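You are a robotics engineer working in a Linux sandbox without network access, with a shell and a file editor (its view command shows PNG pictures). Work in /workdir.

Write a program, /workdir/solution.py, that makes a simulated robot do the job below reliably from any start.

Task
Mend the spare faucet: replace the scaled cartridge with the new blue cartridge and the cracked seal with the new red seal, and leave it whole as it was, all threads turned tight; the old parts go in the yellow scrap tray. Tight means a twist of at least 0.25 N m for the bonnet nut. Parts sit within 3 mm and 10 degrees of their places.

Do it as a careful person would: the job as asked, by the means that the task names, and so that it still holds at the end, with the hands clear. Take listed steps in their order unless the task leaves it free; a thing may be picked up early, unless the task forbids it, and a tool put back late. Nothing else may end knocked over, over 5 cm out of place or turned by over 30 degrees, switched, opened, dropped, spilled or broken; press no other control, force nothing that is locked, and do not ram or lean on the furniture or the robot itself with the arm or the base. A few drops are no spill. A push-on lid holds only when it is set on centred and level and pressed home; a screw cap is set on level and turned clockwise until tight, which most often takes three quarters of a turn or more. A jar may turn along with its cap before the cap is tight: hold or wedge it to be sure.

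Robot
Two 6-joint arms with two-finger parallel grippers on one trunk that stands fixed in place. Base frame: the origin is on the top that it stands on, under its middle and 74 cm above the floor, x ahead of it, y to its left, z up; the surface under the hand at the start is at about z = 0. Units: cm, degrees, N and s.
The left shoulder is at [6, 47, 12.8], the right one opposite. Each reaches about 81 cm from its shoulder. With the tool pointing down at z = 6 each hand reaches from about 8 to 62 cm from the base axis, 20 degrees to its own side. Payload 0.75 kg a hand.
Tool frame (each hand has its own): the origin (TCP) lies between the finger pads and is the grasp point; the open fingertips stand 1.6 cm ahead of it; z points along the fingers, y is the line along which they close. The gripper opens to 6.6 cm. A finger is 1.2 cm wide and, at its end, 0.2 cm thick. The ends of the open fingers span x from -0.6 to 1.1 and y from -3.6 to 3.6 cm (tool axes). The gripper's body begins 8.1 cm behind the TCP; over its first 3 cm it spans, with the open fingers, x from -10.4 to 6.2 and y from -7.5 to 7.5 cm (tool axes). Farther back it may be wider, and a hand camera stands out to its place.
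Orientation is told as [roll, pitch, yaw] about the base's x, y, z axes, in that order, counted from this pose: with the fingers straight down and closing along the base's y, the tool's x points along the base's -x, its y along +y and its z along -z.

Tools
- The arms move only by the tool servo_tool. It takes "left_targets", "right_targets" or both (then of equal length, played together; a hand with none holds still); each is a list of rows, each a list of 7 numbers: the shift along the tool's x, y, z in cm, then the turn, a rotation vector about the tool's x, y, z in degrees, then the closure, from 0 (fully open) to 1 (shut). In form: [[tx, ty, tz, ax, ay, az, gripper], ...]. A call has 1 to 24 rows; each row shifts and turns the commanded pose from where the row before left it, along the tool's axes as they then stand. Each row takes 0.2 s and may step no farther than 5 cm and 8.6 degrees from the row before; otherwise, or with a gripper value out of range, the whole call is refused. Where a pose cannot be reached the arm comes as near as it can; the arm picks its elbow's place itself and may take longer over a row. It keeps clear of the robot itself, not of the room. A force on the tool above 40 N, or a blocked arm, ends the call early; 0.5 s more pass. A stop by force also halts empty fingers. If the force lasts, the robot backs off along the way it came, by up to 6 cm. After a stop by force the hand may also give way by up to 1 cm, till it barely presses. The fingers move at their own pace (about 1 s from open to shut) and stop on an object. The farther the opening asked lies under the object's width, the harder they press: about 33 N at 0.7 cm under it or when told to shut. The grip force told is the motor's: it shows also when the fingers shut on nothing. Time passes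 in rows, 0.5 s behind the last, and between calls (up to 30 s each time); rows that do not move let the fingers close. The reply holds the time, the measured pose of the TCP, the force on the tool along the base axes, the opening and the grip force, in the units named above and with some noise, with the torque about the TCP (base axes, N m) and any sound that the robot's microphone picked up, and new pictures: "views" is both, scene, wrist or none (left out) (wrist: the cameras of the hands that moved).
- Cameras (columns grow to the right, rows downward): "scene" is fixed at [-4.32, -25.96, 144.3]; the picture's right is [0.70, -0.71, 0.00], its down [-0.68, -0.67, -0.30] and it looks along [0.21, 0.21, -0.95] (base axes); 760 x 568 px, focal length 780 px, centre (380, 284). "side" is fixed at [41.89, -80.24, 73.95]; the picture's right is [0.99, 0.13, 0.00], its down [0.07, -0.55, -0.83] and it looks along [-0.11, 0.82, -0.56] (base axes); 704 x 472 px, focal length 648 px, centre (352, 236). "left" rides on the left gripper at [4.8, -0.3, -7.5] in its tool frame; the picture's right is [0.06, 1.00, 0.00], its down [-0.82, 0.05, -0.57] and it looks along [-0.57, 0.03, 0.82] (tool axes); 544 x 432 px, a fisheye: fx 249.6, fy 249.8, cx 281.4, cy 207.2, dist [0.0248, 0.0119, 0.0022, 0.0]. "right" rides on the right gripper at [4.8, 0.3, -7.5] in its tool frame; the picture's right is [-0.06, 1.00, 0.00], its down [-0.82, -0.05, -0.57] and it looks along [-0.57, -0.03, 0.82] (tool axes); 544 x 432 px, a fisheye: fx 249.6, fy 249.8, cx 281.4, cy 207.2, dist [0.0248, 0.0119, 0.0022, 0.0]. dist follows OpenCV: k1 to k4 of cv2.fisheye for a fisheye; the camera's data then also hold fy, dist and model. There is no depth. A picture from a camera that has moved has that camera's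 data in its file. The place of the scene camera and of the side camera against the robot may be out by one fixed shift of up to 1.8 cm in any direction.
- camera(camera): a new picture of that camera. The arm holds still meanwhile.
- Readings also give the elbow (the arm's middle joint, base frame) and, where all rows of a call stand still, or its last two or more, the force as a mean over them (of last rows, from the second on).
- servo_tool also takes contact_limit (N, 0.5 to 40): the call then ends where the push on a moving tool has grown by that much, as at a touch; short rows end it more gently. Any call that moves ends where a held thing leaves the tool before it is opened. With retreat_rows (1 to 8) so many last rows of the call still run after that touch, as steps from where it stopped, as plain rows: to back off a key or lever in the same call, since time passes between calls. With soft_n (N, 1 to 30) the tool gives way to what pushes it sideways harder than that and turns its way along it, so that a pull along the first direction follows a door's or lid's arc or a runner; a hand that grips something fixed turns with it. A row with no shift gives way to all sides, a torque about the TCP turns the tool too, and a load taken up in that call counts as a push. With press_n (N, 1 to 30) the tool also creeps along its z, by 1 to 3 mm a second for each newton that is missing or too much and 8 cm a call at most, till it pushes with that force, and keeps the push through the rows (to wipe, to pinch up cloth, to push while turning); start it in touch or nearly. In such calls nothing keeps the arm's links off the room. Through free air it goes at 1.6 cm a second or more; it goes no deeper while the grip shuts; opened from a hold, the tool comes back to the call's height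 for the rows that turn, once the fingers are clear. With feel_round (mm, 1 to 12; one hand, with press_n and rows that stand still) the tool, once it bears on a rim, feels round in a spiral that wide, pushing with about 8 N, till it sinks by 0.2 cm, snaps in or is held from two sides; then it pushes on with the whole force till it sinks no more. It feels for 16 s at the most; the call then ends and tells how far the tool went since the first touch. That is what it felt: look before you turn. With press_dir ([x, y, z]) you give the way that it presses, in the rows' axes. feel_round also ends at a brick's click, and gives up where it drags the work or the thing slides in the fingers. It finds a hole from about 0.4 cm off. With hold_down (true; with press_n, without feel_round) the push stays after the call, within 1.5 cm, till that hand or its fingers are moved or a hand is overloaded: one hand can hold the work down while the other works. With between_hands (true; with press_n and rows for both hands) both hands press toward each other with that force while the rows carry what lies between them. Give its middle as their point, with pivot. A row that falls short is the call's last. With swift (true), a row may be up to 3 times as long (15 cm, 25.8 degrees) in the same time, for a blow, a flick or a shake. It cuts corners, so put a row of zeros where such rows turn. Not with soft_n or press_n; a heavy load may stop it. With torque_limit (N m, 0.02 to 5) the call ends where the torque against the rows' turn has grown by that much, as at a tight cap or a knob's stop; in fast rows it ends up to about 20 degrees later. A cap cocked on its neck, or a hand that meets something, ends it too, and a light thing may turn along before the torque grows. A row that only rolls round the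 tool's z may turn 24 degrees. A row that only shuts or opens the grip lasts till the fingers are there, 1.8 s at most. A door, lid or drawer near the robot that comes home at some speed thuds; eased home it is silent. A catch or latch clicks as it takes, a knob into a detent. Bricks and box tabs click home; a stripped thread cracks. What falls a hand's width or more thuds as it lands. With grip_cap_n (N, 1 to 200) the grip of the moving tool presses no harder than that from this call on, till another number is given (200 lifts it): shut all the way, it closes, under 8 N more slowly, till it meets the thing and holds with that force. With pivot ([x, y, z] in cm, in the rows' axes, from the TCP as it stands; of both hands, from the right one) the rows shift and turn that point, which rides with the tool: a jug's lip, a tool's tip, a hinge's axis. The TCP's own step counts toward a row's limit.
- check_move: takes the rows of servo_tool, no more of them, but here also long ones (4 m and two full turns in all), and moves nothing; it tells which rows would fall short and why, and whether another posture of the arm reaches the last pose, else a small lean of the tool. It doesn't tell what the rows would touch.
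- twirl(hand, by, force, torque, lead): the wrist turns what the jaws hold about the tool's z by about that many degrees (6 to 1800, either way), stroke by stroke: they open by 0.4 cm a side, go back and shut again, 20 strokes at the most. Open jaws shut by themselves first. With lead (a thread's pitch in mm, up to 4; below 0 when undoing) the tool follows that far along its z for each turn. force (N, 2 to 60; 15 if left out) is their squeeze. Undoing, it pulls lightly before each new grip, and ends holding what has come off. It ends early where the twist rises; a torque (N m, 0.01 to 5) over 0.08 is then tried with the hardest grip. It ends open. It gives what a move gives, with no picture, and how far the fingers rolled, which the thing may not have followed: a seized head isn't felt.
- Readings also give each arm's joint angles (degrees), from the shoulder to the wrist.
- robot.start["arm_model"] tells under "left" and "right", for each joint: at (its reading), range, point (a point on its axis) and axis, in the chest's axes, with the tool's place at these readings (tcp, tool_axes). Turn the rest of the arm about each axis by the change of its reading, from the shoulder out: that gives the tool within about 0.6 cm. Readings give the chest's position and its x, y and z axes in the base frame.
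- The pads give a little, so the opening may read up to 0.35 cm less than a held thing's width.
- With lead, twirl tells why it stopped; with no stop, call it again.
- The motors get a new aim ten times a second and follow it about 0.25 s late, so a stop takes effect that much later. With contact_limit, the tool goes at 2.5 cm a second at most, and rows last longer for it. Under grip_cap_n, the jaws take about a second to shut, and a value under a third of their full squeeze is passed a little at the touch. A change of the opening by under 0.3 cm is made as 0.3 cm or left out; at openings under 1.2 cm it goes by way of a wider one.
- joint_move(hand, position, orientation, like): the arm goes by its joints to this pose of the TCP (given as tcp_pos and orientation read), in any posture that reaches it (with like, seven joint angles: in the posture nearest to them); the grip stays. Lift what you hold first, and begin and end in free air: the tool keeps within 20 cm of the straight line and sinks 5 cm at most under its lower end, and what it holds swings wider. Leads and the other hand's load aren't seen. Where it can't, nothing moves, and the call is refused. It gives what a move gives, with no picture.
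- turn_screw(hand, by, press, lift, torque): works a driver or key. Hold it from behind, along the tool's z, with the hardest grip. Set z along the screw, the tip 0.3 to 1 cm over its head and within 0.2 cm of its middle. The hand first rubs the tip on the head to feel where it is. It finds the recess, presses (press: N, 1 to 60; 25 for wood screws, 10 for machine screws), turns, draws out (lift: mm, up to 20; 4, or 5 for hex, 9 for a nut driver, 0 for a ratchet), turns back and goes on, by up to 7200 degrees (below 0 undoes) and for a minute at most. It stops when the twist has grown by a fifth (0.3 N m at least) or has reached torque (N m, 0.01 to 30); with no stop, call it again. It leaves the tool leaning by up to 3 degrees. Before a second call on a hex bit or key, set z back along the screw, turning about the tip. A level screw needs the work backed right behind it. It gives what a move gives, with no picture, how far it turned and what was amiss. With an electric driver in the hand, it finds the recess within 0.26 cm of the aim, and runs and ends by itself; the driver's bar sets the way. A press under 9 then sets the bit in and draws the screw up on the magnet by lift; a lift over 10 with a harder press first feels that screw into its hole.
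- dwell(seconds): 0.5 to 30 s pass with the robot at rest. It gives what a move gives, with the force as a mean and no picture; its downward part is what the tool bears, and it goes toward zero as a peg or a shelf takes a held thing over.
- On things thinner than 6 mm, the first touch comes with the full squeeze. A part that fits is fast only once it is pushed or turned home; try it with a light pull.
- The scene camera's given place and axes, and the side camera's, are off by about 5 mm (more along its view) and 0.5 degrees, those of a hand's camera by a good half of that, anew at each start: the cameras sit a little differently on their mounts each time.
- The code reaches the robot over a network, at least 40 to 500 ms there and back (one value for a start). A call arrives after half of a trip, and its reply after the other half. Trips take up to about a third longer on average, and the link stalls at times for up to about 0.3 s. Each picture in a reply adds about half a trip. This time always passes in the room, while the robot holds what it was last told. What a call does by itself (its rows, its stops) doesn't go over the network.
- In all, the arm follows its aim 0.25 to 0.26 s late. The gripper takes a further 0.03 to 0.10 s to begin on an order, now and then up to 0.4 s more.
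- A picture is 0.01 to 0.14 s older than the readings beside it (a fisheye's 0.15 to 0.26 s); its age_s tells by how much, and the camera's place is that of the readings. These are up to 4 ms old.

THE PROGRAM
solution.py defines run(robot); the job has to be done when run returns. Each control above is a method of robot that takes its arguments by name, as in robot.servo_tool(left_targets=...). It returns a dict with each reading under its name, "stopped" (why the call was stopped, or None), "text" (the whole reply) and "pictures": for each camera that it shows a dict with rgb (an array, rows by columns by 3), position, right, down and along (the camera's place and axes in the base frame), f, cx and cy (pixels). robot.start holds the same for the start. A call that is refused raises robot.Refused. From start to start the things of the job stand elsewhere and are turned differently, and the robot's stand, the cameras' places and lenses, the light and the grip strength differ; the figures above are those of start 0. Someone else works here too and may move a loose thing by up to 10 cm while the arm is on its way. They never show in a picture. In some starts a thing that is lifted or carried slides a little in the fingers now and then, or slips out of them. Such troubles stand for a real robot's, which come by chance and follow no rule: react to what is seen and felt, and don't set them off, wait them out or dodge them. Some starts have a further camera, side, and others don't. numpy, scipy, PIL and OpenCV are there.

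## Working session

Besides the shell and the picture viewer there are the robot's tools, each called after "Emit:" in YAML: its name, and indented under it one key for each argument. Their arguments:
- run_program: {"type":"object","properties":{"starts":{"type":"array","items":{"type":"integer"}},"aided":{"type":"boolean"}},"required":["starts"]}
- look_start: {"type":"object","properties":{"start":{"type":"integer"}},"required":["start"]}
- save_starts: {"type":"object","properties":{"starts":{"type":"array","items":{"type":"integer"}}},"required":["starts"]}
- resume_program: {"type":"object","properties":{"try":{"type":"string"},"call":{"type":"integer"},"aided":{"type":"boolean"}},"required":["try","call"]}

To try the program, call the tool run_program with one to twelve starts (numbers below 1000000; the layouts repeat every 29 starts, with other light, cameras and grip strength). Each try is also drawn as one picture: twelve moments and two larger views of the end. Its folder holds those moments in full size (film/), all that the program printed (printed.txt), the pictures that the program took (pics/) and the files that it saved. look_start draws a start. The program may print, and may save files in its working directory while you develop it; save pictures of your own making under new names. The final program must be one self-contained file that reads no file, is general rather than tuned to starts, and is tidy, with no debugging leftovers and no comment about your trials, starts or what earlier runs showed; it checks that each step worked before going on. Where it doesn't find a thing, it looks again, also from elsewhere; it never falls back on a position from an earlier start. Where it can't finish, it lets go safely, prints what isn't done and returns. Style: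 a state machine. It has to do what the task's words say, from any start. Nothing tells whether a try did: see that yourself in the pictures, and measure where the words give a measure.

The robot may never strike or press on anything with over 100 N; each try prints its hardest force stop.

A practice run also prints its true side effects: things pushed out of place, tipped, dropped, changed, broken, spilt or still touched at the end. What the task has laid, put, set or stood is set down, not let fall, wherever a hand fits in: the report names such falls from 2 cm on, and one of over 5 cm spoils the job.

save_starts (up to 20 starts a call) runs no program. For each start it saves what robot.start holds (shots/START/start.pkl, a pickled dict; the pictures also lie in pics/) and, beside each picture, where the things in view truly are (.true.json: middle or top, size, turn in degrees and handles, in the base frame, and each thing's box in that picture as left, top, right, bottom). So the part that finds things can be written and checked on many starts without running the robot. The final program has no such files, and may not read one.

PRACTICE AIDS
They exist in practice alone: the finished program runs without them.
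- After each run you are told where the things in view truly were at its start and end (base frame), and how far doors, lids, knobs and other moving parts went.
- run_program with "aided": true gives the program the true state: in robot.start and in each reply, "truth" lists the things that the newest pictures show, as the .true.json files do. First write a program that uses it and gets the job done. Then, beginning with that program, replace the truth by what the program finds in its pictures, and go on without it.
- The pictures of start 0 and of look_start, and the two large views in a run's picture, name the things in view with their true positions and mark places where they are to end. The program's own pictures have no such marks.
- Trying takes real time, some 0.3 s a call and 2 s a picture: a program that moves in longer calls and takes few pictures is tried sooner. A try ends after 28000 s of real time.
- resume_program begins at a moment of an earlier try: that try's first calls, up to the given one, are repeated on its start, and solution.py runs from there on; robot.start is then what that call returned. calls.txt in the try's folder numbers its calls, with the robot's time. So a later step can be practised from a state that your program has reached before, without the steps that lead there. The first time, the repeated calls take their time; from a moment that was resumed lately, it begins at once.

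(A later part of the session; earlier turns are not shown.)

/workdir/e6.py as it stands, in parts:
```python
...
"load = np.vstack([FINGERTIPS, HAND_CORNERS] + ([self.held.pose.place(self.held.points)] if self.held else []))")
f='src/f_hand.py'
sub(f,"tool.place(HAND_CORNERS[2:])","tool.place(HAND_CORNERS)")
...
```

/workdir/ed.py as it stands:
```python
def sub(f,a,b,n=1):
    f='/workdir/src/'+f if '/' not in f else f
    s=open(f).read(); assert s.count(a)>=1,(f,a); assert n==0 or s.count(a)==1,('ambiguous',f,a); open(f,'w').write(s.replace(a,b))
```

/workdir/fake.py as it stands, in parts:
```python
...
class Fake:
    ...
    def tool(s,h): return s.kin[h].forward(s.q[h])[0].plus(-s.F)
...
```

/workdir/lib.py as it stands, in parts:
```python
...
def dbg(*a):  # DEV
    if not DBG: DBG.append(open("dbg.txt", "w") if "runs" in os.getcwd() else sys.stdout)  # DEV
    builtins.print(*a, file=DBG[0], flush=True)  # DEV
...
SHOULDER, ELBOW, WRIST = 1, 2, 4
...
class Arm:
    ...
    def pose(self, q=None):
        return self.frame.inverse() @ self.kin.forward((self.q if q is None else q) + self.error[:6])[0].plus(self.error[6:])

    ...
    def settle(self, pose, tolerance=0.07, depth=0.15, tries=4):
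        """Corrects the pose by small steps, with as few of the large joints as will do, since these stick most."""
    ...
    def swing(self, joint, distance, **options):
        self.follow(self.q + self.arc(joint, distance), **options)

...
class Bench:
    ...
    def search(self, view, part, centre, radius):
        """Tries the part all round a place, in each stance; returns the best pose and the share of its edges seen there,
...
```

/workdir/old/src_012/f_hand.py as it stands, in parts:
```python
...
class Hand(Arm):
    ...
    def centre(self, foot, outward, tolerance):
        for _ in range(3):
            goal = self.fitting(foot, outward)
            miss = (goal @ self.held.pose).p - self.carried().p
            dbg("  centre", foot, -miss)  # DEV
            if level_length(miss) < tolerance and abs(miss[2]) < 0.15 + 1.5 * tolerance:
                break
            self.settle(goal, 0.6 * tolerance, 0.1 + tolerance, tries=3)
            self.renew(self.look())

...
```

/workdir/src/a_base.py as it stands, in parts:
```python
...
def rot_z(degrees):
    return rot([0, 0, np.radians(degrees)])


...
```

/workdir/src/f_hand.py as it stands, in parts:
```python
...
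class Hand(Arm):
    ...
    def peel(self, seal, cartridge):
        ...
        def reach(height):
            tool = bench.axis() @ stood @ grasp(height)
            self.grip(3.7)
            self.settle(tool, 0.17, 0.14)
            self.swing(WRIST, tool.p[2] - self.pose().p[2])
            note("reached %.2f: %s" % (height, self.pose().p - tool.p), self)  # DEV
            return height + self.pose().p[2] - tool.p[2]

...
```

View /workdir/runs/016_start207/film.png

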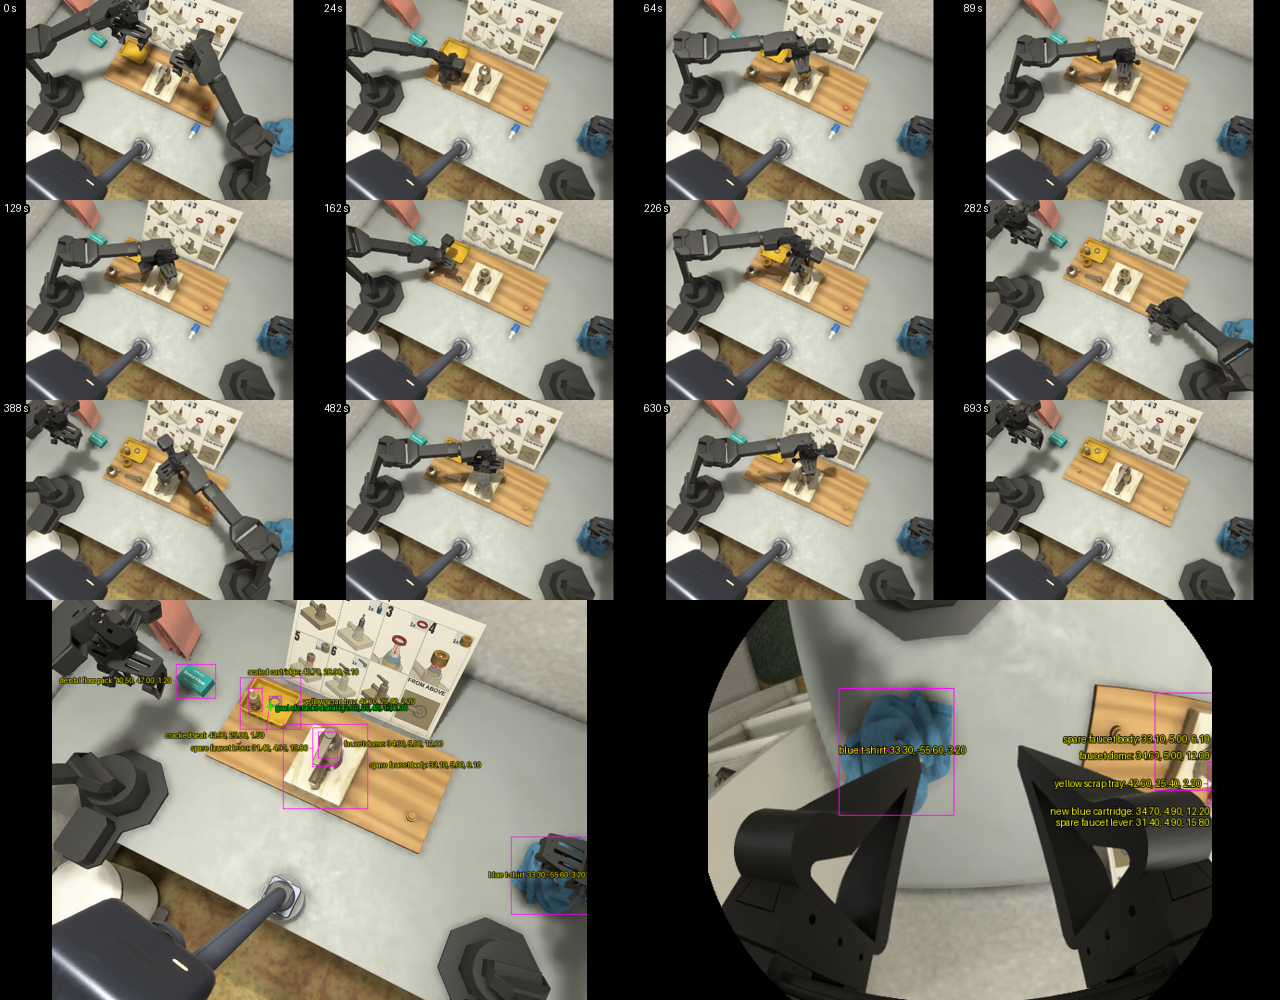

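```bash
cd /workdir && cp -r src old/src_016 && cat sec.sh && for s in 207 211 205 216 215 219; do echo "== $s"; grep -E "######|TROUBLE" runs/016_start$s/dbg.txt | awk '{printf "%s ", ($1=="######")? $2"@"int($5) : "["$0"]"}'; echo; done
```

```text
sec () 
{ 
    awk -v s="$2" -v n="$3" '/^######/{on=($2==s && (n==0 || $3==n))} on' runs/$1/dbg.txt | grep -v "marks\|check \|mount" | cut -c1-${4:-190}
}
== 207
survey@0 lever_off@6 dome_off@32 undo_nut@60 nut_off@142 scrap_seal@167 scrap_cartridge@217 fit_cartridge@247 [TROUBLE fit_cartridge the new cartridge slipped from the hand] fit_cartridge@267 fit_seal@387 nut_on@427 tighten_nut@466 dome_on@582 lever_on@633 check@685 
== 211
survey@0 lever_off@6 dome_off@28 undo_nut@55 nut_off@137 scrap_seal@163 scrap_cartridge@229 fit_cartridge@256 fit_seal@372 nut_on@409 tighten_nut@445 dome_on@553 lever_on@624 check@676 
== 205
survey@0 lever_off@2 dome_off@24 undo_nut@46 nut_off@116 scrap_seal@137 [TROUBLE scrap_seal the cracked seal does not come off alone] scrap_seal@169 scrap_cartridge@210 fit_cartridge@233 fit_seal@267 nut_on@300 tighten_nut@329 dome_on@437 lever_on@481 check@524 
== 216
survey@0 lever_off@4 dome_off@27 undo_nut@50 nut_off@122 scrap_seal@146 scrap_cartridge@200 fit_cartridge@228 fit_seal@300 nut_on@332 tighten_nut@363 dome_on@471 [TROUBLE dome_on the dome is not where it was] dome_on@476 lever_on@526 check@572 
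== 215
survey@0 lever_off@3 dome_off@29 undo_nut@53 nut_off@127 scrap_seal@151 [TROUBLE scrap_seal the cracked seal does not come off alone] scrap_seal@176 scrap_cartridge@221 fit_cartridge@246 fit_seal@299 nut_on@343 tighten_nut@379 dome_on@483 lever_on@532 check@585 
== 219
survey@0 lever_off@5 dome_off@26 undo_nut@47 nut_off@117 scrap_seal@140 scrap_cartridge@185 fit_cartridge@208 fit_seal@250 nut_on@280 tighten_nut@313 dome_on@413 lever_on@456 check@503 
```

```bash
cd /workdir && . ./sec.sh; sec 016_start207 fit_cartridge 1 170 | tail -25; echo ------; sec 016_start205 scrap_seal 0 150 | grep -v "settle \|faucet\|  #" | head -90
```

```text
###### fit_cartridge 1 t 247.4 #136
== find new cartridge t 3.6 #137 r [-11.51 -48.46  26.07] h0 l0 w 6.6 F [3.8, 1.5, 5.0] -0.01
  chose 0 of 45 room 9.9 twist 0
  SEARCH new cartridge 3 0 0.16 [-13.9  -21.89  -0.02] 47 0.14 [-13.95 -22.19  -0.07] -2 
  SEARCH new cartridge 3 90 0.68 [-13.37 -23.72   1.5 ] -7 0.68 [-13.38 -23.63   1.39] -6 
  chose 0 of 10 room 2.2 twist 116
  loose new cartridge 0.61 [-13.25 -23.72   1.33] -8/90 moved [ 0.12  0.   -0.17] 
  loose new cartridge 0.54 [-13.45 -23.71   1.18] -7/89 moved [-0.19  0.   -0.15] 
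  settle [-0.15 -0.07 -0.17] [-0.1   0.24  0.35]
  settle [0.09 0.03 0.03] [ 0.35 -0.57 -0.12]
  settled [0.09 0.03 0.03]
== seized new cartridge t 265.4 #145 r [-15.87 -23.42   2.05] h-187 l17 w 3.03 F [-2.2, -2.6, 2.7] 0.05
   TEXT #146 ['stopped in row 6 (right hand): the held thing left the tool; the commanded pose is now the measured one']
TROUBLE fit_cartridge the new cartridge slipped from the hand
------
###### scrap_seal 1 t 137.8 #81
  settled [ 0.01 -0.11  0.03]
  settled [ 0.12 -0.06  0.06]
== reached 0.60: [ 0.14 -0.06  0.12] t 150.4 #90 l [ 0.17 -0.05 14.84] h-62 l30 w 3.69 F [1.1, -2.3, -1.5] -0.04
  settled [ 0.08 -0.08  0.12]
== reached 0.48: [ 0.06 -0.18 -0.  ] t 155.7 #95 l [ 0.09 -0.16 14.6 ] h-62 l30 w 3.69 F [2.9, -4.1, -0.3] -0.01
  settled [ 0.19 -0.13  0.08]
== reached 0.36: [-0.09 -0.06  0.08] t 162.0 #102 l [-0.06 -0.04 14.56] h-62 l30 w 3.72 F [2.2, -4.1, 1.4] -0.03
  settled [0.01 0.06 0.11]
== reached 0.26: [ 0.14 -0.31  0.11] t 166.6 #107 l [ 0.17 -0.29 14.5 ] h-61 l30 w 3.69 F [4.3, -8.3, 2.0] 0.0
== seized cracked seal t 167.9 #108 l [ 0.09 -0.43 14.64] h-62 l31 w 2.07 F [3.2, -3.2, 0.5] -0.02
TROUBLE scrap_seal the cracked seal does not come off alone
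###### scrap_seal 2 t 169.1 #109
== find cracked seal t 169.1 #109 l [ 0.21 -0.38 14.67] h-62 l31 w 4.47 F [3.0, -5.3, 1.5] -0.04
  settled [ 0.08 -0.01 -0.1 ]
  settled [-0.03  0.02 -0.06]
== reached 0.60: [ 0.04  0.08 -0.01] t 178.9 #119 l [ 0.08  0.07 14.7 ] h-60 l30 w 3.63 F [4.8, -7.9, 1.3] 0.0
  settled [-0.02 -0.11 -0.11]
== reached 0.48: [-0.08  0.2   0.04] t 182.2 #122 l [-0.04  0.19 14.62] h-60 l29 w 3.69 F [3.8, -6.7, -0.6] 0.02
   TEXT #123 ['stopped in row 1 (left hand): the held thing left the tool; the commanded pose is now the measured one']
  settled [ 0.08 -0.05 -0.03]
== reached 0.36: [-0.11  0.11 -0.02] t 188.1 #128 l [-0.07  0.11 14.45] h-60 l29 w 3.69 F [-0.9, 1.8, -2.8] 0.0
  settled [-0.01  0.1   0.04]
== reached 0.16: [ 0.11 -0.2   0.05] t 192.9 #133 l [ 0.14 -0.21 14.32] h-60 l30 w 3.66 F [-0.9, 0.0, -0.4] 0.01
== seized cracked seal t 194.4 #134 l [ 0.16 -0.22 14.35] h-60 l30 w 2.88 F [2.0, -2.2, 0.6] 0.01
  held cracked seal 0.59 [ 0.09  0.03 14.35] tilt 2.0 slid [-0.1   0.02 -0.05] 
  gauge scaled cartridge 0.64 [ 0.   -0.04  8.45] tilt 0.3 
  held cracked seal 0.69 [ 0.18  0.14 17.05] tilt 1.8 slid [ 0.   -0.   -0.02] 
== pulled off t 198.1 #137 l [ 0.24 -0.02 18.99] h-60 l31 w 2.88 F [1.9, -2.0, -6.2] 0.01
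  chose 0 of 45 room 9.9 twist 0
  TRAY 0.44 0.53 [ 9.63 22.12  0.88] -90 0.76 [ 8.15 20.65  0.82] -0 0.76 [ 8.15 20.65  0.82] -0 
  chose 127 of 440 room 0.9 twist 37
  held cracked seal 0.73 [ 7.   20.17  7.96] tilt 0.6 slid [ 0.01 -0.   -0.02] 
  loose tray 0.74 [ 7.93 20.59  0.63] 1/0 moved [-0.22 -0.06 -0.2 ] 
  settled [-0.01 -0.09  0.1 ]
  sink [-0.08  0.01 -0.15]
  sink [-0.24  0.2  -0.63]
== down cracked seal t 207.9 #146 l [ 7.48 19.75  3.24] h-10 l30 w 2.88 F [-0.1, -1.0, -6.7] -0.03
  loose cracked seal 0.84 [ 7.33 19.78  1.2 ] 50/0 moved [ 0.06 -0.03  0.17] 
```

```bash
cd /workdir && . ./sec.sh; sec 016_start215 scrap_seal 1 170 | grep -v "settle \|faucet" | head -70; cat dev_head.py
```

```text
###### scrap_seal 1 t 151.9 #83
  settled [ 0.05 -0.08  0.15]
  settled [0.03 0.04 0.06]
== reached 0.60: [ 0.13 -0.14  0.04] t 163.1 #92 l [ 0.15 -0.23 14.75] h-57 l30 w 3.72 F [1.6, -2.0, 1.5] -0.01
  settled [-0.05  0.04 -0.05]
== reached 0.48: [ 0.02  0.06 -0.03] t 168.4 #96 l [ 0.04 -0.03 14.56] h-58 l29 w 3.72 F [2.1, -3.4, 0.6] -0.02
  settled [-0.05  0.15  0.13]
== reached 0.27: [ 0.17 -0.32  0.05] t 172.9 #100 l [ 0.19 -0.41 14.43] h-58 l30 w 3.66 F [1.0, -0.1, -1.3] 0.01
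   TEXT #101 ['stopped in row 1 (left hand): the held thing left the tool; the commanded pose is now the measured one']
== seized cracked seal t 174.9 #101 l [ 0.32 -0.61 14.63] h-58 l30 w 1.57 F [0.0, -0.7, -0.2] -0.06
TROUBLE scrap_seal the cracked seal does not come off alone
import pickle, time, traceback, sys, os, builtins  # DEV
LOG, DBG, NCALL, TRUE, FRAME = [], [], [0], {}, [np.zeros(3)]  # DEV
np.set_printoptions(precision=2, suppress=True, linewidth=220)  # DEV
START = int(os.getcwd().split("start")[-1].split("_")[0]) if "runs" in os.getcwd() else 0  # DEV
def dbg(*a):  # DEV
    if not DBG: DBG.append(open("dbg.txt", "w") if "runs" in os.getcwd() else sys.stdout)  # DEV
    builtins.print(*a, file=DBG[0], flush=True)  # DEV
def learn(r):  # DEV
    things = [t for t in r.get("truth") or [] if "centre" in t]  # DEV
    if not TRUE and things: FRAME[0] = np.array([*[t for t in things if t["name"] == "faucet dome"][0]["centre"][:2], 0.0])  # DEV
    for t in TRUE.values(): t["new"] = False  # DEV
    for t in things: TRUE[t["name"]] = dict(t, c=np.array(t["centre"]) - FRAME[0], new=True)  # DEV
def truth_faucet():  # DEV
    b = TRUE.get("spare faucet body")  # DEV
    return "T %s %d" % ((b["c"] + rot_z(b["yaw"] + 90) @ [1.5, 0, 0])[:2], b["yaw"] + 90) if b else ""  # DEV
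def truth_part(part):  # DEV
    key = {"new cartridge": "blue cart", "new seal": "red seal"}.get(part.name, part.name)  # DEV
    for n, t in TRUE.items():  # DEV
        if key in n:  # DEV
            p = t["c"] - rot_z(t["yaw"] + 90) @ [0.15 * ("cart" in n) - 3.15 * ("lever" in n), 0, 0]; p[2] = t["foot_top_z"][0]  # DEV
            return "T%s %s %d/%d" % ("" if t["new"] else "(old)", p, wrap(t["yaw"] + 90), t["tilt"])  # DEV
    return ""  # DEV
def logged(arm, rows, options):  # DEV
    r = arm.reply; NCALL[0] += 1  # DEV
    if r.get("pictures"): learn(r)  # DEV
    LOG.append(("call", arm.side, rows, options, {k: v for k, v in r.items() if k != "pictures"}, tuple(arm.pose())))  # DEV
    text = [l[:170] for l in r["text"].split("\n") if ("out of reach" in l or not l.startswith(("left_", "right_", "chest", "t:", "stops so far", "left joints", "right joints")))]  # DEV
    if text: dbg("   TEXT #%d" % NCALL[0], text)  # DEV
def logged_picture(arm, r):  # DEV
    NCALL[0] += 1; learn(r); return r  # DEV
def logged_look(arm, view, picture):  # DEV
    b = arm.bench  # DEV
    LOG.append(("look", arm.side, picture, dict(n=NCALL[0], t=arm.reply["t"], w=arm.width, camera=tuple(view.pose), mount=tuple(arm.mount), faucet=tuple(b.faucet), marks=view.marks, truth=copy.deepcopy(TRUE), parts={p.name: (p.where, p.pose and tuple(p.pose)) for p in b.parts})))  # DEV
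def note(tag, arm):  # DEV
    pose = arm.pose(); r = arm.reply; s = arm.side  # DEV
    dbg("==", tag, "t", r["t"], "#%d" % NCALL[0], s[0], pose.p, "h%d l%d" % (pose.yaw, 180 - pose.tilt), "w", arm.width, "F", r[s + "_wrist_force"], r[s + "_ft_torque"][2])  # DEV
    LOG.append(("note", tag))  # DEV
def dump(robot):  # DEV
    pickle.dump((robot.start, LOG), open("log.pkl", "wb"))  # DEV
```

```bash
cd /workdir && cat > t23.py <<'EOF'
import re,glob,numpy as np
rows=[]
for f in sorted(glob.glob('runs/01[1-6]_start*/dbg.txt')):
    L=open(f).read().split('\n')
    for i,l in enumerate(L):
        if l.startswith('== reached') and L[i-1].strip().startswith('settled'):
            a=np.array([float(x) for x in re.search(r'\[(.*?)\]',L[i-1]).group(1).split()])
            b=np.array([float(x) for x in re.search(r'\[(.*?)\]',l).group(1).split()])
            h=np.radians(float(re.search(r' h(-?\d+)',l).group(1))); o=np.array([np.cos(h),np.sin(h),0])
            nxt=[x for x in L[i+1:i+3] if x.startswith('== seized')]
            w=float(re.search(r' w ([\d.]+)',nxt[0]).group(1)) if nxt else 0
            rows.append((a[2],b[2]+a[2],-a@o,b@o,b[2],w,f[5:18]))
rows.sort()
for r in rows:
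    if r[5] or abs(r[0])>0.1: print("want %.2f went %.2f  out before %.2f after %.2f  zerr %.2f w %.2f %s"%r)
EOF
python3 t23.py
```

```text
want -0.39 went -0.01  out before 0.18 after -0.21  zerr 0.38 w 0.00 011_start30/d
want -0.38 went 0.07  out before 0.27 after -0.02  zerr 0.45 w 0.00 011_start18/d
want -0.36 went 0.05  out before 0.18 after 0.06  zerr 0.41 w 0.00 011_start52/d
want -0.26 went -0.29  out before -0.01 after -0.47  zerr -0.03 w 0.00 014_start42/d
want -0.26 went -0.08  out before 0.15 after 0.02  zerr 0.18 w 0.00 011_start52/d
want -0.25 went 0.04  out before 0.13 after -0.18  zerr 0.29 w 0.00 011_start30/d
want -0.18 went -0.13  out before 0.03 after -0.20  zerr 0.05 w 2.90 014_start42/d
want -0.18 went 0.20  out before 0.13 after 0.02  zerr 0.38 w 0.00 011_start18/d
want -0.17 went -0.09  out before 0.23 after 0.06  zerr 0.08 w 0.00 011_start49/d
want -0.17 went 0.23  out before 0.15 after 0.30  zerr 0.40 w 0.00 011_start52/d
want -0.17 went 0.35  out before 0.10 after -0.15  zerr 0.52 w 0.00 011_start18/d
want -0.16 went -0.14  out before 0.12 after -0.15  zerr 0.02 w 0.00 014_start53/d
want -0.14 went -0.17  out before 0.14 after -0.14  zerr -0.03 w 2.88 011_start0/db
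want -0.14 went -0.11  out before 0.17 after -0.01  zerr 0.03 w 0.00 014_start56/d
want -0.14 went -0.07  out before -0.18 after -0.32  zerr 0.07 w 2.88 014_start39/d
want -0.14 went -0.01  out before 0.14 after -0.06  zerr 0.13 w 0.00 011_start16/d
want -0.13 went -0.16  out before -0.03 after -0.32  zerr -0.03 w 2.89 014_start33/d
want -0.13 went -0.14  out before -0.12 after -0.36  zerr -0.01 w 2.90 014_start43/d
want -0.13 went -0.13  out before 0.10 after -0.14  zerr -0.00 w 2.88 014_start32/d
want -0.13 went -0.12  out before -0.00 after -0.18  zerr 0.01 w 0.00 016_start207/
want -0.12 went -0.14  out before -0.15 after -0.42  zerr -0.02 w 0.00 014_start48/d
want -0.12 went -0.13  out before 0.01 after -0.17  zerr -0.01 w 2.88 011_start16/d
want -0.12 went -0.10  out before -0.08 after -0.25  zerr 0.02 w 0.00 014_start42/d
want -0.12 went -0.03  out before 0.06 after -0.14  zerr 0.09 w 2.86 016_start207/
want -0.11 went -0.14  out before 0.04 after -0.12  zerr -0.03 w 0.00 016_start215/
want -0.11 went -0.14  out before 0.16 after -0.02  zerr -0.03 w 2.90 014_start48/d
want -0.11 went -0.12  out before 0.08 after -0.13  zerr -0.01 w 2.89 011_start55/d
want -0.11 went -0.09  out before 0.16 after 0.14  zerr 0.02 w 0.00 011_start9/db
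want -0.11 went -0.08  out before 0.14 after -0.13  zerr 0.03 w 0.00 016_start216/
want -0.11 went -0.07  out before -0.09 after -0.21  zerr 0.04 w 0.00 016_start205/
want -0.11 went -0.06  out before -0.01 after -0.14  zerr 0.05 w 0.00 016_start219/
want -0.11 went -0.05  out before 0.09 after -0.07  zerr 0.06 w 0.00 014_start39/d
want -0.11 went -0.01  out before 0.07 after -0.02  zerr 0.10 w 0.00 011_start16/d
want -0.10 went -0.15  out before -0.03 after -0.34  zerr -0.05 w 2.91 014_start32/d
want -0.10 went -0.09  out before -0.01 after -0.16  zerr 0.01 w 2.92 011_start35/d
want -0.10 went -0.09  out before 0.00 after -0.20  zerr 0.01 w 2.89 011_start9/db
want -0.08 went -0.21  out before -0.07 after -0.38  zerr -0.13 w 2.90 014_start56/d
want -0.08 went -0.12  out before -0.09 after -0.31  zerr -0.04 w 2.92 014_start53/d
want -0.08 went -0.05  out before -0.04 after -0.10  zerr 0.03 w 2.90 011_start52/d
want -0.07 went -0.16  out before -0.04 after -0.28  zerr -0.09 w 2.91 016_start216/
want -0.07 went 0.06  out before -0.00 after -0.17  zerr 0.13 w 2.87 011_start30/d
want -0.06 went -0.01  out before -0.02 after -0.05  zerr 0.05 w 2.88 014_start47/d
want -0.05 went -0.10  out before -0.06 after -0.23  zerr -0.05 w 2.88 011_start35/d
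want -0.05 went -0.01  out before 0.12 after 0.09  zerr 0.04 w 2.92 014_start50/d
want -0.03 went -0.02  out before -0.08 after -0.14  zerr 0.01 w 2.90 014_start41/d
want -0.01 went -0.02  out before 0.08 after 0.07  zerr -0.01 w 2.92 011_start18/d
want -0.01 went -0.01  out before -0.00 after -0.02  zerr 0.00 w 2.90 016_start219/
want 0.00 went -0.03  out before -0.10 after -0.11  zerr -0.03 w 2.90 011_start4/db
want 0.00 went -0.01  out before 0.13 after 0.04  zerr -0.01 w 2.92 016_start211/
want 0.02 went 0.05  out before 0.04 after 0.18  zerr 0.03 w 2.88 011_start8/db
want 0.04 went 0.09  out before 0.09 after 0.23  zerr 0.05 w 2.88 016_start205/
want 0.05 went 0.15  out before 0.15 after 0.44  zerr 0.10 w 2.73 011_start49/d
want 0.06 went 0.02  out before 0.11 after 0.16  zerr -0.04 w 2.81 016_start215/
want 0.07 went 0.10  out before 0.02 after 0.21  zerr 0.03 w 2.88 014_start50/d
want 0.09 went -0.05  out before -0.06 after -0.01  zerr -0.14 w 2.90 011_start52/d
want 0.10 went 0.07  out before 0.12 after 0.37  zerr -0.03 w 2.90 011_start52/d
want 0.10 went 0.13  out before 0.13 after 0.37  zerr 0.03 w 2.88 016_start211/
want 0.11 went 0.16  out before 0.01 after 0.39  zerr 0.05 w 0.00 011_start9/db
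want 0.11 went 0.22  out before 0.05 after 0.34  zerr 0.11 w 2.07 016_start205/
want 0.12 went 0.12  out before -0.11 after 0.19  zerr -0.00 w 0.00 016_start205/
want 0.12 went 0.15  out before 0.04 after 0.26  zerr 0.03 w 0.00 014_start32/d
want 0.12 went 0.15  out before 0.09 after 0.37  zerr 0.03 w 0.00 014_start50/d
want 0.12 went 0.19  out before 0.00 after 0.30  zerr 0.07 w 2.89 011_start49/d
want 0.13 went 0.17  out before 0.08 after 0.37  zerr 0.04 w 2.88 011_start18/d
want 0.13 went 0.18  out before 0.15 after 0.36  zerr 0.05 w 1.57 016_start215/
want 0.14 went 0.17  out before -0.02 after 0.25  zerr 0.03 w 0.00 011_start52/d
want 0.15 went 0.23  out before 0.28 after 0.70  zerr 0.08 w 0.00 011_start49/d
want 0.16 went 0.11  out before -0.04 after 0.03  zerr -0.05 w 2.92 011_start18/d
want 0.20 went 0.23  out before -0.02 after 0.35  zerr 0.03 w 0.00 014_start53/d
want 0.22 went -0.29  out before -0.22 after -0.27  zerr -0.51 w 2.94 011_start52/d
want 0.31 went 0.32  out before -0.12 after 0.40  zerr 0.01 w 2.82 011_start2/db
want 0.55 went 0.07  out before -0.29 after 0.10  zerr -0.48 w 0.00 011_start52/d
want 0.78 went 0.13  out before 0.28 after 1.61  zerr -0.65 w 0.00 011_start52/d
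want 1.00 went 0.58  out before 0.03 after 1.41  zerr -0.42 w 0.00 011_start52/d
```

```bash
cd /workdir && cat > /tmp/e.py <<'EOF'
from ed import sub
sub('f_hand.py','''            self.settle(tool, 0.17, 0.14)
            self.swing(WRIST, tool.p[2] - self.pose().p[2])
''','''            for _ in range(3):
                self.settle(tool, 0.17, 0.14)
                self.swing(WRIST, tool.p[2] - self.pose().p[2])
                if -0.4 < (self.pose().p - tool.p) @ rot_z(tool.yaw)[:, 0] < 0.24:
                    break
''')
EOF
cat ed.py; PYTHONPATH=. python3 /tmp/e.py; grep -n "def yaw" -A6 src/a_base.py; grep -n "def attitude" -A6 src/a_base.py; grep -H "slipped" runs/0*/printed.txt | cut -c1-150; grep -H "is not where it was" runs/01[0-6]*/printed.txt | cut -c1-150
```

```text
def sub(f,a,b,n=1):
    f='/workdir/src/'+f if '/' not in f else f
    s=open(f).read(); assert s.count(a)>=1,(f,a); assert n==0 or s.count(a)==1,('ambiguous',f,a); open(f,'w').write(s.replace(a,b))
103:    def yaw(self):
104-        return bearing(self.R[:, 1]) - 90
105-
106-    @property
107-    def tilt(self):
108-        return np.degrees(np.arccos(np.clip(self.R[2, 2], -1, 1)))
109-
67:def attitude(heading, lean=0.0):
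68-    """Tool axes: fingers down, their tips swung by `lean` toward `heading`, the jaws closing level."""
69-    return rot_z(heading) @ rot_y(-lean) @ np.diag([-1.0, 1.0, -1.0])
70-
71-
72-class Pose(namedtuple("Pose", "p R")):
73-    """A position and three axes."""
runs/008_start2/printed.txt:scrap the cracked seal: the cracked seal slipped from the hand
runs/008_start26/printed.txt:scrap the cracked seal: the cracked seal slipped from the hand
runs/008_start9/printed.txt:take the nut off: the bonnet nut slipped from the hand
runs/008_start9/printed.txt:scrap the cracked seal: the cracked seal slipped from the hand
runs/010_start13/printed.txt:take the lever off: the lever slipped from the hand
runs/010_start15/printed.txt:scrap the cracked seal: the cracked seal slipped from the hand
runs/010_start16/printed.txt:take the dome off: the dome slipped from the hand
runs/010_start16/printed.txt:scrap the cracked seal: the cracked seal slipped from the hand
runs/010_start18/printed.txt:scrap the cracked seal: the cracked seal slipped from the hand
runs/010_start2/printed.txt:scrap the cracked seal: the cracked seal slipped from the hand
runs/010_start21/printed.txt:take the nut off: the bonnet nut slipped from the hand
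runs/010_start28/printed.txt:scrap the cracked seal: the cracked seal slipped from the hand
runs/010_start4/printed.txt:scrap the cracked seal: the cracked seal slipped from the hand
runs/010_start9/printed.txt:scrap the cracked seal: the cracked seal slipped from the hand
runs/011_start4/printed.txt:take the lever off: the lever slipped from the hand
runs/011_start49/printed.txt:scrap the cracked seal: the cracked seal slipped from the hand
runs/011_start9/printed.txt:fit the new cartridge: the new cartridge slipped from the hand
runs/014_start36/printed.txt:take the nut off: the bonnet nut slipped from the hand
runs/014_start41/printed.txt:scrap the cracked seal: the cracked seal slipped from the hand
runs/016_start207/printed.txt:fit the new cartridge: the new cartridge slipped from the hand
runs/010_start13/printed.txt:put the dome on: the dome is not where it was
runs/014_start33/printed.txt:fit the new cartridge: the new cartridge is not where it was
runs/014_start41/printed.txt:scrap the cracked seal: the cracked seal is not where it was
runs/016_start216/printed.txt:put the dome on: the dome is not where it was
```

```bash
cd /workdir && cat src/b_solids.py
```

```text
# ---------------------------------------------------------------- solids and their edges

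class Solid:
    """A rigid shape. Each row of `edges` is a point, its tangent, the normals of the two faces that meet
    there and 1 for a crease; `bulk` holds tests that tell which points lie inside."""

    def __init__(self, edges=np.zeros((0, 13)), bulk=()):
        self.edges, self.bulk = edges, list(bulk)

    def __add__(self, other):
        return Solid(np.vstack([self.edges, other.edges]), self.bulk + other.bulk)

    def moved(self, pose):
        edges = self.edges.copy()
        edges[:, :12] = (edges[:, :12].reshape(-1, 3) @ pose.R.T).reshape(-1, 12)
        edges[:, :3] += pose.p
        return Solid(edges, [lambda X, test=test: test(pose.local(X)) for test in self.bulk])

    def hides(self, points, eye):
        ray = (eye - points)[:, None]
        X = points[:, None] + np.hstack([unit(ray) * (0.12 * 1.33 ** np.arange(12))[:, None], ray * np.linspace(0.2, 0.8, 10)[:, None]])
        return np.any([np.zeros(len(X), bool)] + [test(X).any(1) for test in self.bulk], 0)

    def outline(self, eye):
        """The rows of `edges` that show from `eye`."""
        ray = eye - self.edges[:, :3]
        one, other = (ray * self.edges[:, 6:9]).sum(1) > 0, (ray * self.edges[:, 9:12]).sum(1) > 0
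        rows = self.edges[(one != other) | (one & (self.edges[:, 12] > 0))]
        return rows[~self.hides(rows[:, :3], eye)]


def turned(*profile, spacing=0.2, bore=0.0):
    """A solid about z, open below to the radius `bore`. The profile runs up the outside and in over the top:
    (radius, height, crease)."""
    r, z, crease = np.array(profile, float).T
    faces = np.vstack([[0, -1], unit(np.c_[np.diff(z), -np.diff(r)])])
    angle = np.arange(48) * np.pi / 24

    def ring(radial, axial, by=0.0):
        return np.c_[radial * np.cos(angle + by), radial * np.sin(angle + by), np.full(48, axial)]

    rows = [np.c_[ring(bore, z[0]), ring(1, 0, np.pi / 2), ring(0, -1), ring(0, -1), np.ones(48)]] if bore else []
    for k in range(len(r) - 1):
        rim = np.c_[ring(r[k], z[k]), ring(1, 0, np.pi / 2), ring(*faces[k]), ring(*faces[k + 1]), np.full(48, crease[k])]
        rows.append(rim[::1 if r[k] > 1.15 else 2])
        count = round((z[k + 1] - z[k]) / spacing) if r[k + 1] > 0 else 0
        for t in (np.arange(count) + 0.5) / max(count, 1):
            rows.append(np.c_[ring(r[k] + t * (r[k + 1] - r[k]), z[k] + t * (z[k + 1] - z[k])),
                              ring(-faces[k + 1, 1], faces[k + 1, 0]), ring(*faces[k + 1], -np.pi / 48),
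                              ring(*faces[k + 1], np.pi / 48), np.zeros(48)])
    top = z.argmax() + 1
    return Solid(np.vstack(rows), [lambda X: level_length(X) < np.interp(X[..., 2], z[:top], r[:top], 0, 0) - 0.04])


def block(x0, x1, y0, y1, z0, z1, spacing=0.2):
    middle, half = vec(x0 + x1, y0 + y1, z0 + z1) / 2, vec(x1 - x0, y1 - y0, z1 - z0) / 2
    axes, rows = np.eye(3), []
    for k in range(3):
        count = max(round(2 * half[k] / spacing), 1)
        for t in (2 * np.arange(count) + 1) / count - 1:
            rows += [[*middle + half * (t * axes[k] + a + b), *axes[k], *a, *b, 1]
                     for a in (axes[k - 1], -axes[k - 1]) for b in (axes[k - 2], -axes[k - 2])]
    return Solid(np.array(rows), [lambda X: (np.abs(X - middle) < half - 0.04).all(-1)])


def doubt_of(shift, turn, arm=np.zeros(3)):
    """The square root of a pose's covariance: it may be off by these cm and degrees, and it turns
    about a point from which `arm` leads to its origin."""
    root = np.diag(np.r_[shift, np.radians(turn)])
    root[:3, 3:] = np.cross(root[3:, 3:], arm).T
    return root


def seen_edges(view, solid, pose, cover):
    """The solid's edge points that show in the view, counted from its origin, and their tangents."""
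    rows = solid.outline(pose.local(view.pose.p))
    points = pose.place(rows[:, :3])
    clear = (sample(view.clear, view.project(points)) > 0.5) & ~cover.hides(points, view.pose.p)
    return points[clear] - pose.p, rows[clear, 3:6] @ pose.R.T


DRAWS = np.vstack([np.zeros(6), np.random.RandomState(0).randn(3000, 6)])


def scan_solid(view, solid, pose, doubt, cover=Solid(), count=2000):
    """Tries poses within the doubt; returns the one whose edges best run along the picture's, and how well."""
    points, tangents = seen_edges(view, solid, pose, cover)
    if len(points) < 20:
        return pose, 0.0
    pick = np.linspace(0, len(points) - 1, min(len(points), 140)).astype(int)
    uv, slope = view.slope(pose.p + points[pick])
    along = unit(np.einsum("nij,nj->ni", slope, tangents[pick]))
    across = np.c_[along[:, 1] ** 2 - along[:, 0] ** 2, -2 * along[:, 0] * along[:, 1]]
    slope = np.concatenate([slope, np.cross(points[pick, None], slope)], -1).reshape(-1, 6) @ doubt
    draws = 1.2 * DRAWS[:count]
    for narrow in (0.3, 0.1, 0.0):
        moved = uv + (draws @ slope.T).reshape(len(draws), -1, 2)
        score = np.einsum("knc,nc->k", sample(view.grain, moved), across) / (len(pick) + 10)
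        best = np.argsort(0.004 * (draws ** 2).sum(1) - score)[:count // 100]
        draws = (draws[best, None] + narrow * DRAWS[:30]).reshape(-1, 6)
    return pose.changed(doubt @ draws[0]), float(score[best[0]])


def fit_solid(view, solid, pose, doubt, cover=Solid(), start=None):
    """The pose near the given one at which the solid's edges fit best, and the share of them that is seen there."""
    given, prior = pose, np.linalg.inv(doubt @ doubt.T)
    pose = start or scan_solid(view, solid, pose, doubt, cover)[0]
    for reach in (3.5, 2.5, 1.8, 1.5):
        points, tangents = seen_edges(view, solid, pose, cover)
        if len(points) < 20:
            return given, 0.0
        uv, normal, gain = view.edge_frame(points + pose.p, tangents, np.cross(tangents, view.pose.p - pose.p))
        steps = np.arange(-reach - 1.5, reach + 1.6, 0.5)
        colour = profiles(view.crisp, uv, normal, steps)
        rise = np.linalg.norm(colour[:, 2:] - colour[:, :-2], axis=-1)
        left, here, right = rise[:, :-2], rise[:, 1:-1], rise[:, 2:]
        peaks = (here >= left) * (here > right) * here / (here + 3 * view.noise)
        best = np.arange(len(uv)), (peaks * np.exp(-0.5 * (steps[2:-2] / reach) ** 2)).argmax(1)
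        found = steps[2:-2][best[1]] + 0.25 * np.clip((right - left)[best] / ((2 * here - left - right)[best] + 1e-6), -1, 1)
        trust = np.clip(2.5 * peaks[best] - 0.6, 0, 1)
        J, change, step = np.c_[gain, np.cross(points, gain)], pose.change_from(given), np.zeros(6)
        for _ in range(4):
            miss = found - J @ step
            weight = 0.3 * trust / (1 + (miss / (0.6 * reach)) ** 2) ** 2
            step = np.linalg.solve(J.T @ (J * weight[:, None]) + prior, J.T @ (weight * found) - prior @ change)
        pose = pose.changed(step)
    return pose, float((trust * (np.abs(miss) < 0.8)).sum() / (len(miss) + 10))


# Each shape stands on its origin. The cartridge's lug points along x, the spout and the lever's handle against it.
NUT = turned((2.27, 0, 1), (2.27, 2.7, 1), (1.14, 2.7, 1), (1.14, 0, 0), bore=1.93)
DOME = turned((2.64, 0, 1), (2.64, 3.42, 0), (1.81, 4.21, 0), (1.24, 4.21, 1), (1.24, 0, 0), bore=2.4)
SEAL = turned((1.51, 0, 1), (1.51, 0.4, 1), (1.03, 0.4, 1), (1.03, 0, 0))
LEVER = turned((1.48, 0, 1), (1.48, 2.1, 0), (1.21, 2.4, 1), (0, 2.4, 0)) + block(-7.8, -0.9, -0.9, 0.9, 1.54, 2.17)
CARTRIDGE = (turned((1.51, 0, 1), (1.51, 3.79, 1), (0, 3.79, 0)) + turned((0.96, 3.79, 1), (0.96, 4.93, 1), (0, 4.93, 0))
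             + block(-0.45, 0.45, -0.45, 0.45, 4.93, 7.5, spacing=0.11))
LUG = block(1.4, 1.81, -0.28, 0.28, 2.05, 3.04, spacing=0.1)
BODY = (turned((3.39, 3.7, 1), (3.39, 4.0, 1), (0, 4.0, 0)) + turned((2.64, 4.0, 1), (2.64, 9.89, 1), (0, 9.89, 0))
        + turned((1.86, 9.89, 1), (1.86, 11.27, 1), (1.56, 11.27, 1), (1.56, 0, 0))
        + turned((1.15, 2.0, 0), (1.15, 9.02, 1), (0, 9.02, 0)).moved(Pose(vec(0, 0, 6.56), rot_y(-79.2))))
TRAY = block(-4.9, 4.9, -6.37, 6.37, 0, 2.5)
```

```bash
cd /workdir && . ./sec.sh; for r in 010_start13 011_start4; do echo "=== $r"; sec $r lever_off 0 200 | grep -v "settle\|faucet" | head -40; done; ls runs/011_start4 runs/011_start4/pics | head -30; head -20 runs/011_start4/calls.txt | cut -c1-150
```

```text
=== 010_start13
###### lever_off 1 t 7.0 #3
== seized lever t 18.1 #9 r [-0.03 -0.08 16.7 ] h0 l19 w 2.69 F [-3.6, -10.8, -0.8] 0.14
   TEXT #10 ['heard: pop']
  held lever 0.49 [-0.09 -0.07 16.71] tilt 0.7 slid [-0.06 -0.01 -0.06] T [-0.05  0.   16.6 ] 0/0
== pulled off t 20.0 #10 r [-0.12 -0.03 18.71] h0 l19 w 2.69 F [0.2, -1.3, -5.2] 0.07
  chose 986 of 1361 room 2.8 twist 0
   TEXT #12 ['stopped in row 11 (right hand): the held thing left the tool; the commanded pose is now the measured one']
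TROUBLE lever_off the lever slipped from the hand
###### lever_off 2 t 24.1 #12
== find lever t 25.7 #13 r [  7.21 -17.15  10.02] h34 l29 w 4.11 F [-0.7, -1.5, -1.3] -0.05
  chose 0 of 45 room 9.3 twist 0
  SEARCH lever 3 11 0.57 [  9.89 -14.43   1.12] 47 0.57 [  9.88 -14.43   1.15] 47 T [  9.79 -14.43  -0.4 ] 46/11
=== 011_start4
###### lever_off 1 t 6.0 #3
== seized lever t 15.9 #10 l [ 0.07  0.03 16.69] h0 l19 w 2.7 F [2.6, -3.7, 1.3] 0.03
   TEXT #11 ['heard: pop']
  held lever 0.54 [ 0.07  0.16 16.46] tilt 0.8 slid [-0.08  0.   -0.06] T [ 0.05  0.1  16.4 ] 0/1
== pulled off t 17.8 #11 l [ 0.05  0.13 18.47] h0 l19 w 2.7 F [0.0, -0.6, -6.3] -0.02
  chose 170 of 579 room 2.2 twist 40
   TEXT #13 ['stopped in row 14 (left hand): the held thing left the tool; the commanded pose is now the measured one']
TROUBLE lever_off the lever slipped from the hand
###### lever_off 2 t 22.2 #13
== find lever t 23.8 #14 l [-4.03 10.87 19.3 ] h-76 l29 w 4.08 F [-0.8, 0.4, -1.0] 0.05
  chose 0 of 45 room 7.9 twist 0
  SEARCH lever 3 11 0.32 [ 0.45 10.7   1.22] -189 0.27 [ 0.4  10.61  1.28] -163 T [6.78 9.35 0.7 ] -12/178
  chose 0 of 45 room 9.9 twist 48
  SEARCH lever 12 11 0.39 [6.22 6.   1.12] 1 0.36 [ 8.45 -0.22  1.11] -268 T [6.78 9.35 0.7 ] -12/178
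  chose 1 of 45 room 2.9 twist 33
  SEARCH lever 3 11 0.26 [7.98 4.33 1.14] -269 0.26 [8.04 0.9  1.19] -270 T [6.78 9.35 0.7 ] -12/178
  chose 1 of 45 room 9.9 twist 12
  SEARCH lever 12 11 0.43 [-9.05  0.55  3.92] 89 0.38 [ 0.56 10.76  1.16] -191 T [6.78 9.35 0.7 ] -12/178
  chose 0 of 45 room 2.6 twist 0
  SEARCH lever 3 11 0.24 [-9.25  1.58  4.01] -270 0.23 [-9.25  1.55  4.01] -270 T [6.78 9.35 0.7 ] -12/178
  chose 0 of 45 room 9.9 twist 0
  SEARCH lever 12 11 0.32 [ 0.71 10.93  1.19] -192 0.32 [ 0.72 10.91  1.18] -192 T [6.78 9.35 0.7 ] -12/178
  chose 0 of 45 room 5.5 twist 0
  SEARCH lever 3 11 0.26 [ 0.13 11.14  1.15] -194 0.25 [ 0.1  11.16  1.17] -194 T [6.78 9.35 0.7 ] -12/178
  chose 0 of 45 room 9.9 twist 0
  SEARCH lever 12 11 0.14 [-18.68  24.48   0.3 ] -37 0.13 [-19.15  24.37   0.28] -102 T [6.78 9.35 0.7 ] -12/178
  chose 0 of 45 room 9.9 twist 0
  SEARCH lever 12 11 0.33 [ 0.94 28.75  1.17] -180 0.32 [ 0.52 28.7   1.15] -179 T [6.78 9.35 0.7 ] -12/178
  chose 0 of 45 room 9.2 twist 0
  SEARCH lever 3 11 0.34 [-0.98 28.41  1.15] -182 0.30 [ 4.06 26.16  1.59] -183 T [6.78 9.35 0.7 ] -12/178
  chose 0 of 45 room 9.9 twist 0
  SEARCH lever 12 11 0.31 [-7.56 -0.27  3.93] -213 0.30 [-11.15  -4.73   1.19] -93 T [6.78 9.35 0.7 ] -12/178
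  chose 0 of 45 room 1.4 twist 0
  SEARCH lever 3 11 0.38 [-9.17 -4.24  3.93] -90 0.24 [-9.87 -3.76  3.89] -184 T [6.78 9.35 0.7 ] -12/178
  chose 0 of 45 room 6.0 twist 0
  SEARCH lever 12 11 0.37 [-2.8  -1.51  3.91] -11 0.28 [-1.62 -5.58  3.94] -37 T [6.78 9.35 0.7 ] -12/178
  chose 5 of 45 room 1.3 twist 0
  SEARCH lever 3 11 0.39 [-5.2  -2.35  3.98] 57 0.36 [-6.69 -2.53  4.02] -202 T [6.78 9.35 0.7 ] -12/178
  chose 5 of 45 room 6.2 twist 0
  SEARCH lever 12 11 0.26 [-8.03 -8.74  1.13] -182 0.13 [-5.8  -9.54  1.16] -12 T [6.78 9.35 0.7 ] -12/178
runs/011_start4:
calls.txt
dbg.txt
film
film.png
log.pkl
pics
printed.txt
solution.py

runs/011_start4/pics:
000_left.json
000_left.png
000_right.json
000_right.png
000_scene.json
000_scene.png
000_side.json
000_side.png
003_left.json
003_left.png
005_left.json
005_left.png
006_left.json
006_left.png
013_left.json
013_left.png
016_left.json
016_left.png
020_left.json
1 3.5 s servo_tool
2 3.7 s check_move
3 6.0 s servo_tool
4 8.8 s servo_tool
5 10.5 s servo_tool
6 12.0 s servo_tool
7 12.8 s servo_tool
8 13.7 s servo_tool
9 14.6 s servo_tool
10 15.9 s servo_tool
11 17.8 s servo_tool
12 18.3 s check_move
13 22.2 s servo_tool
14 23.8 s servo_tool
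15 24.0 s check_move
16 26.5 s servo_tool
17 27.2 s check_move
18 29.9 s servo_tool
19 35.1 s check_move
20 37.4 s servo_tool
```

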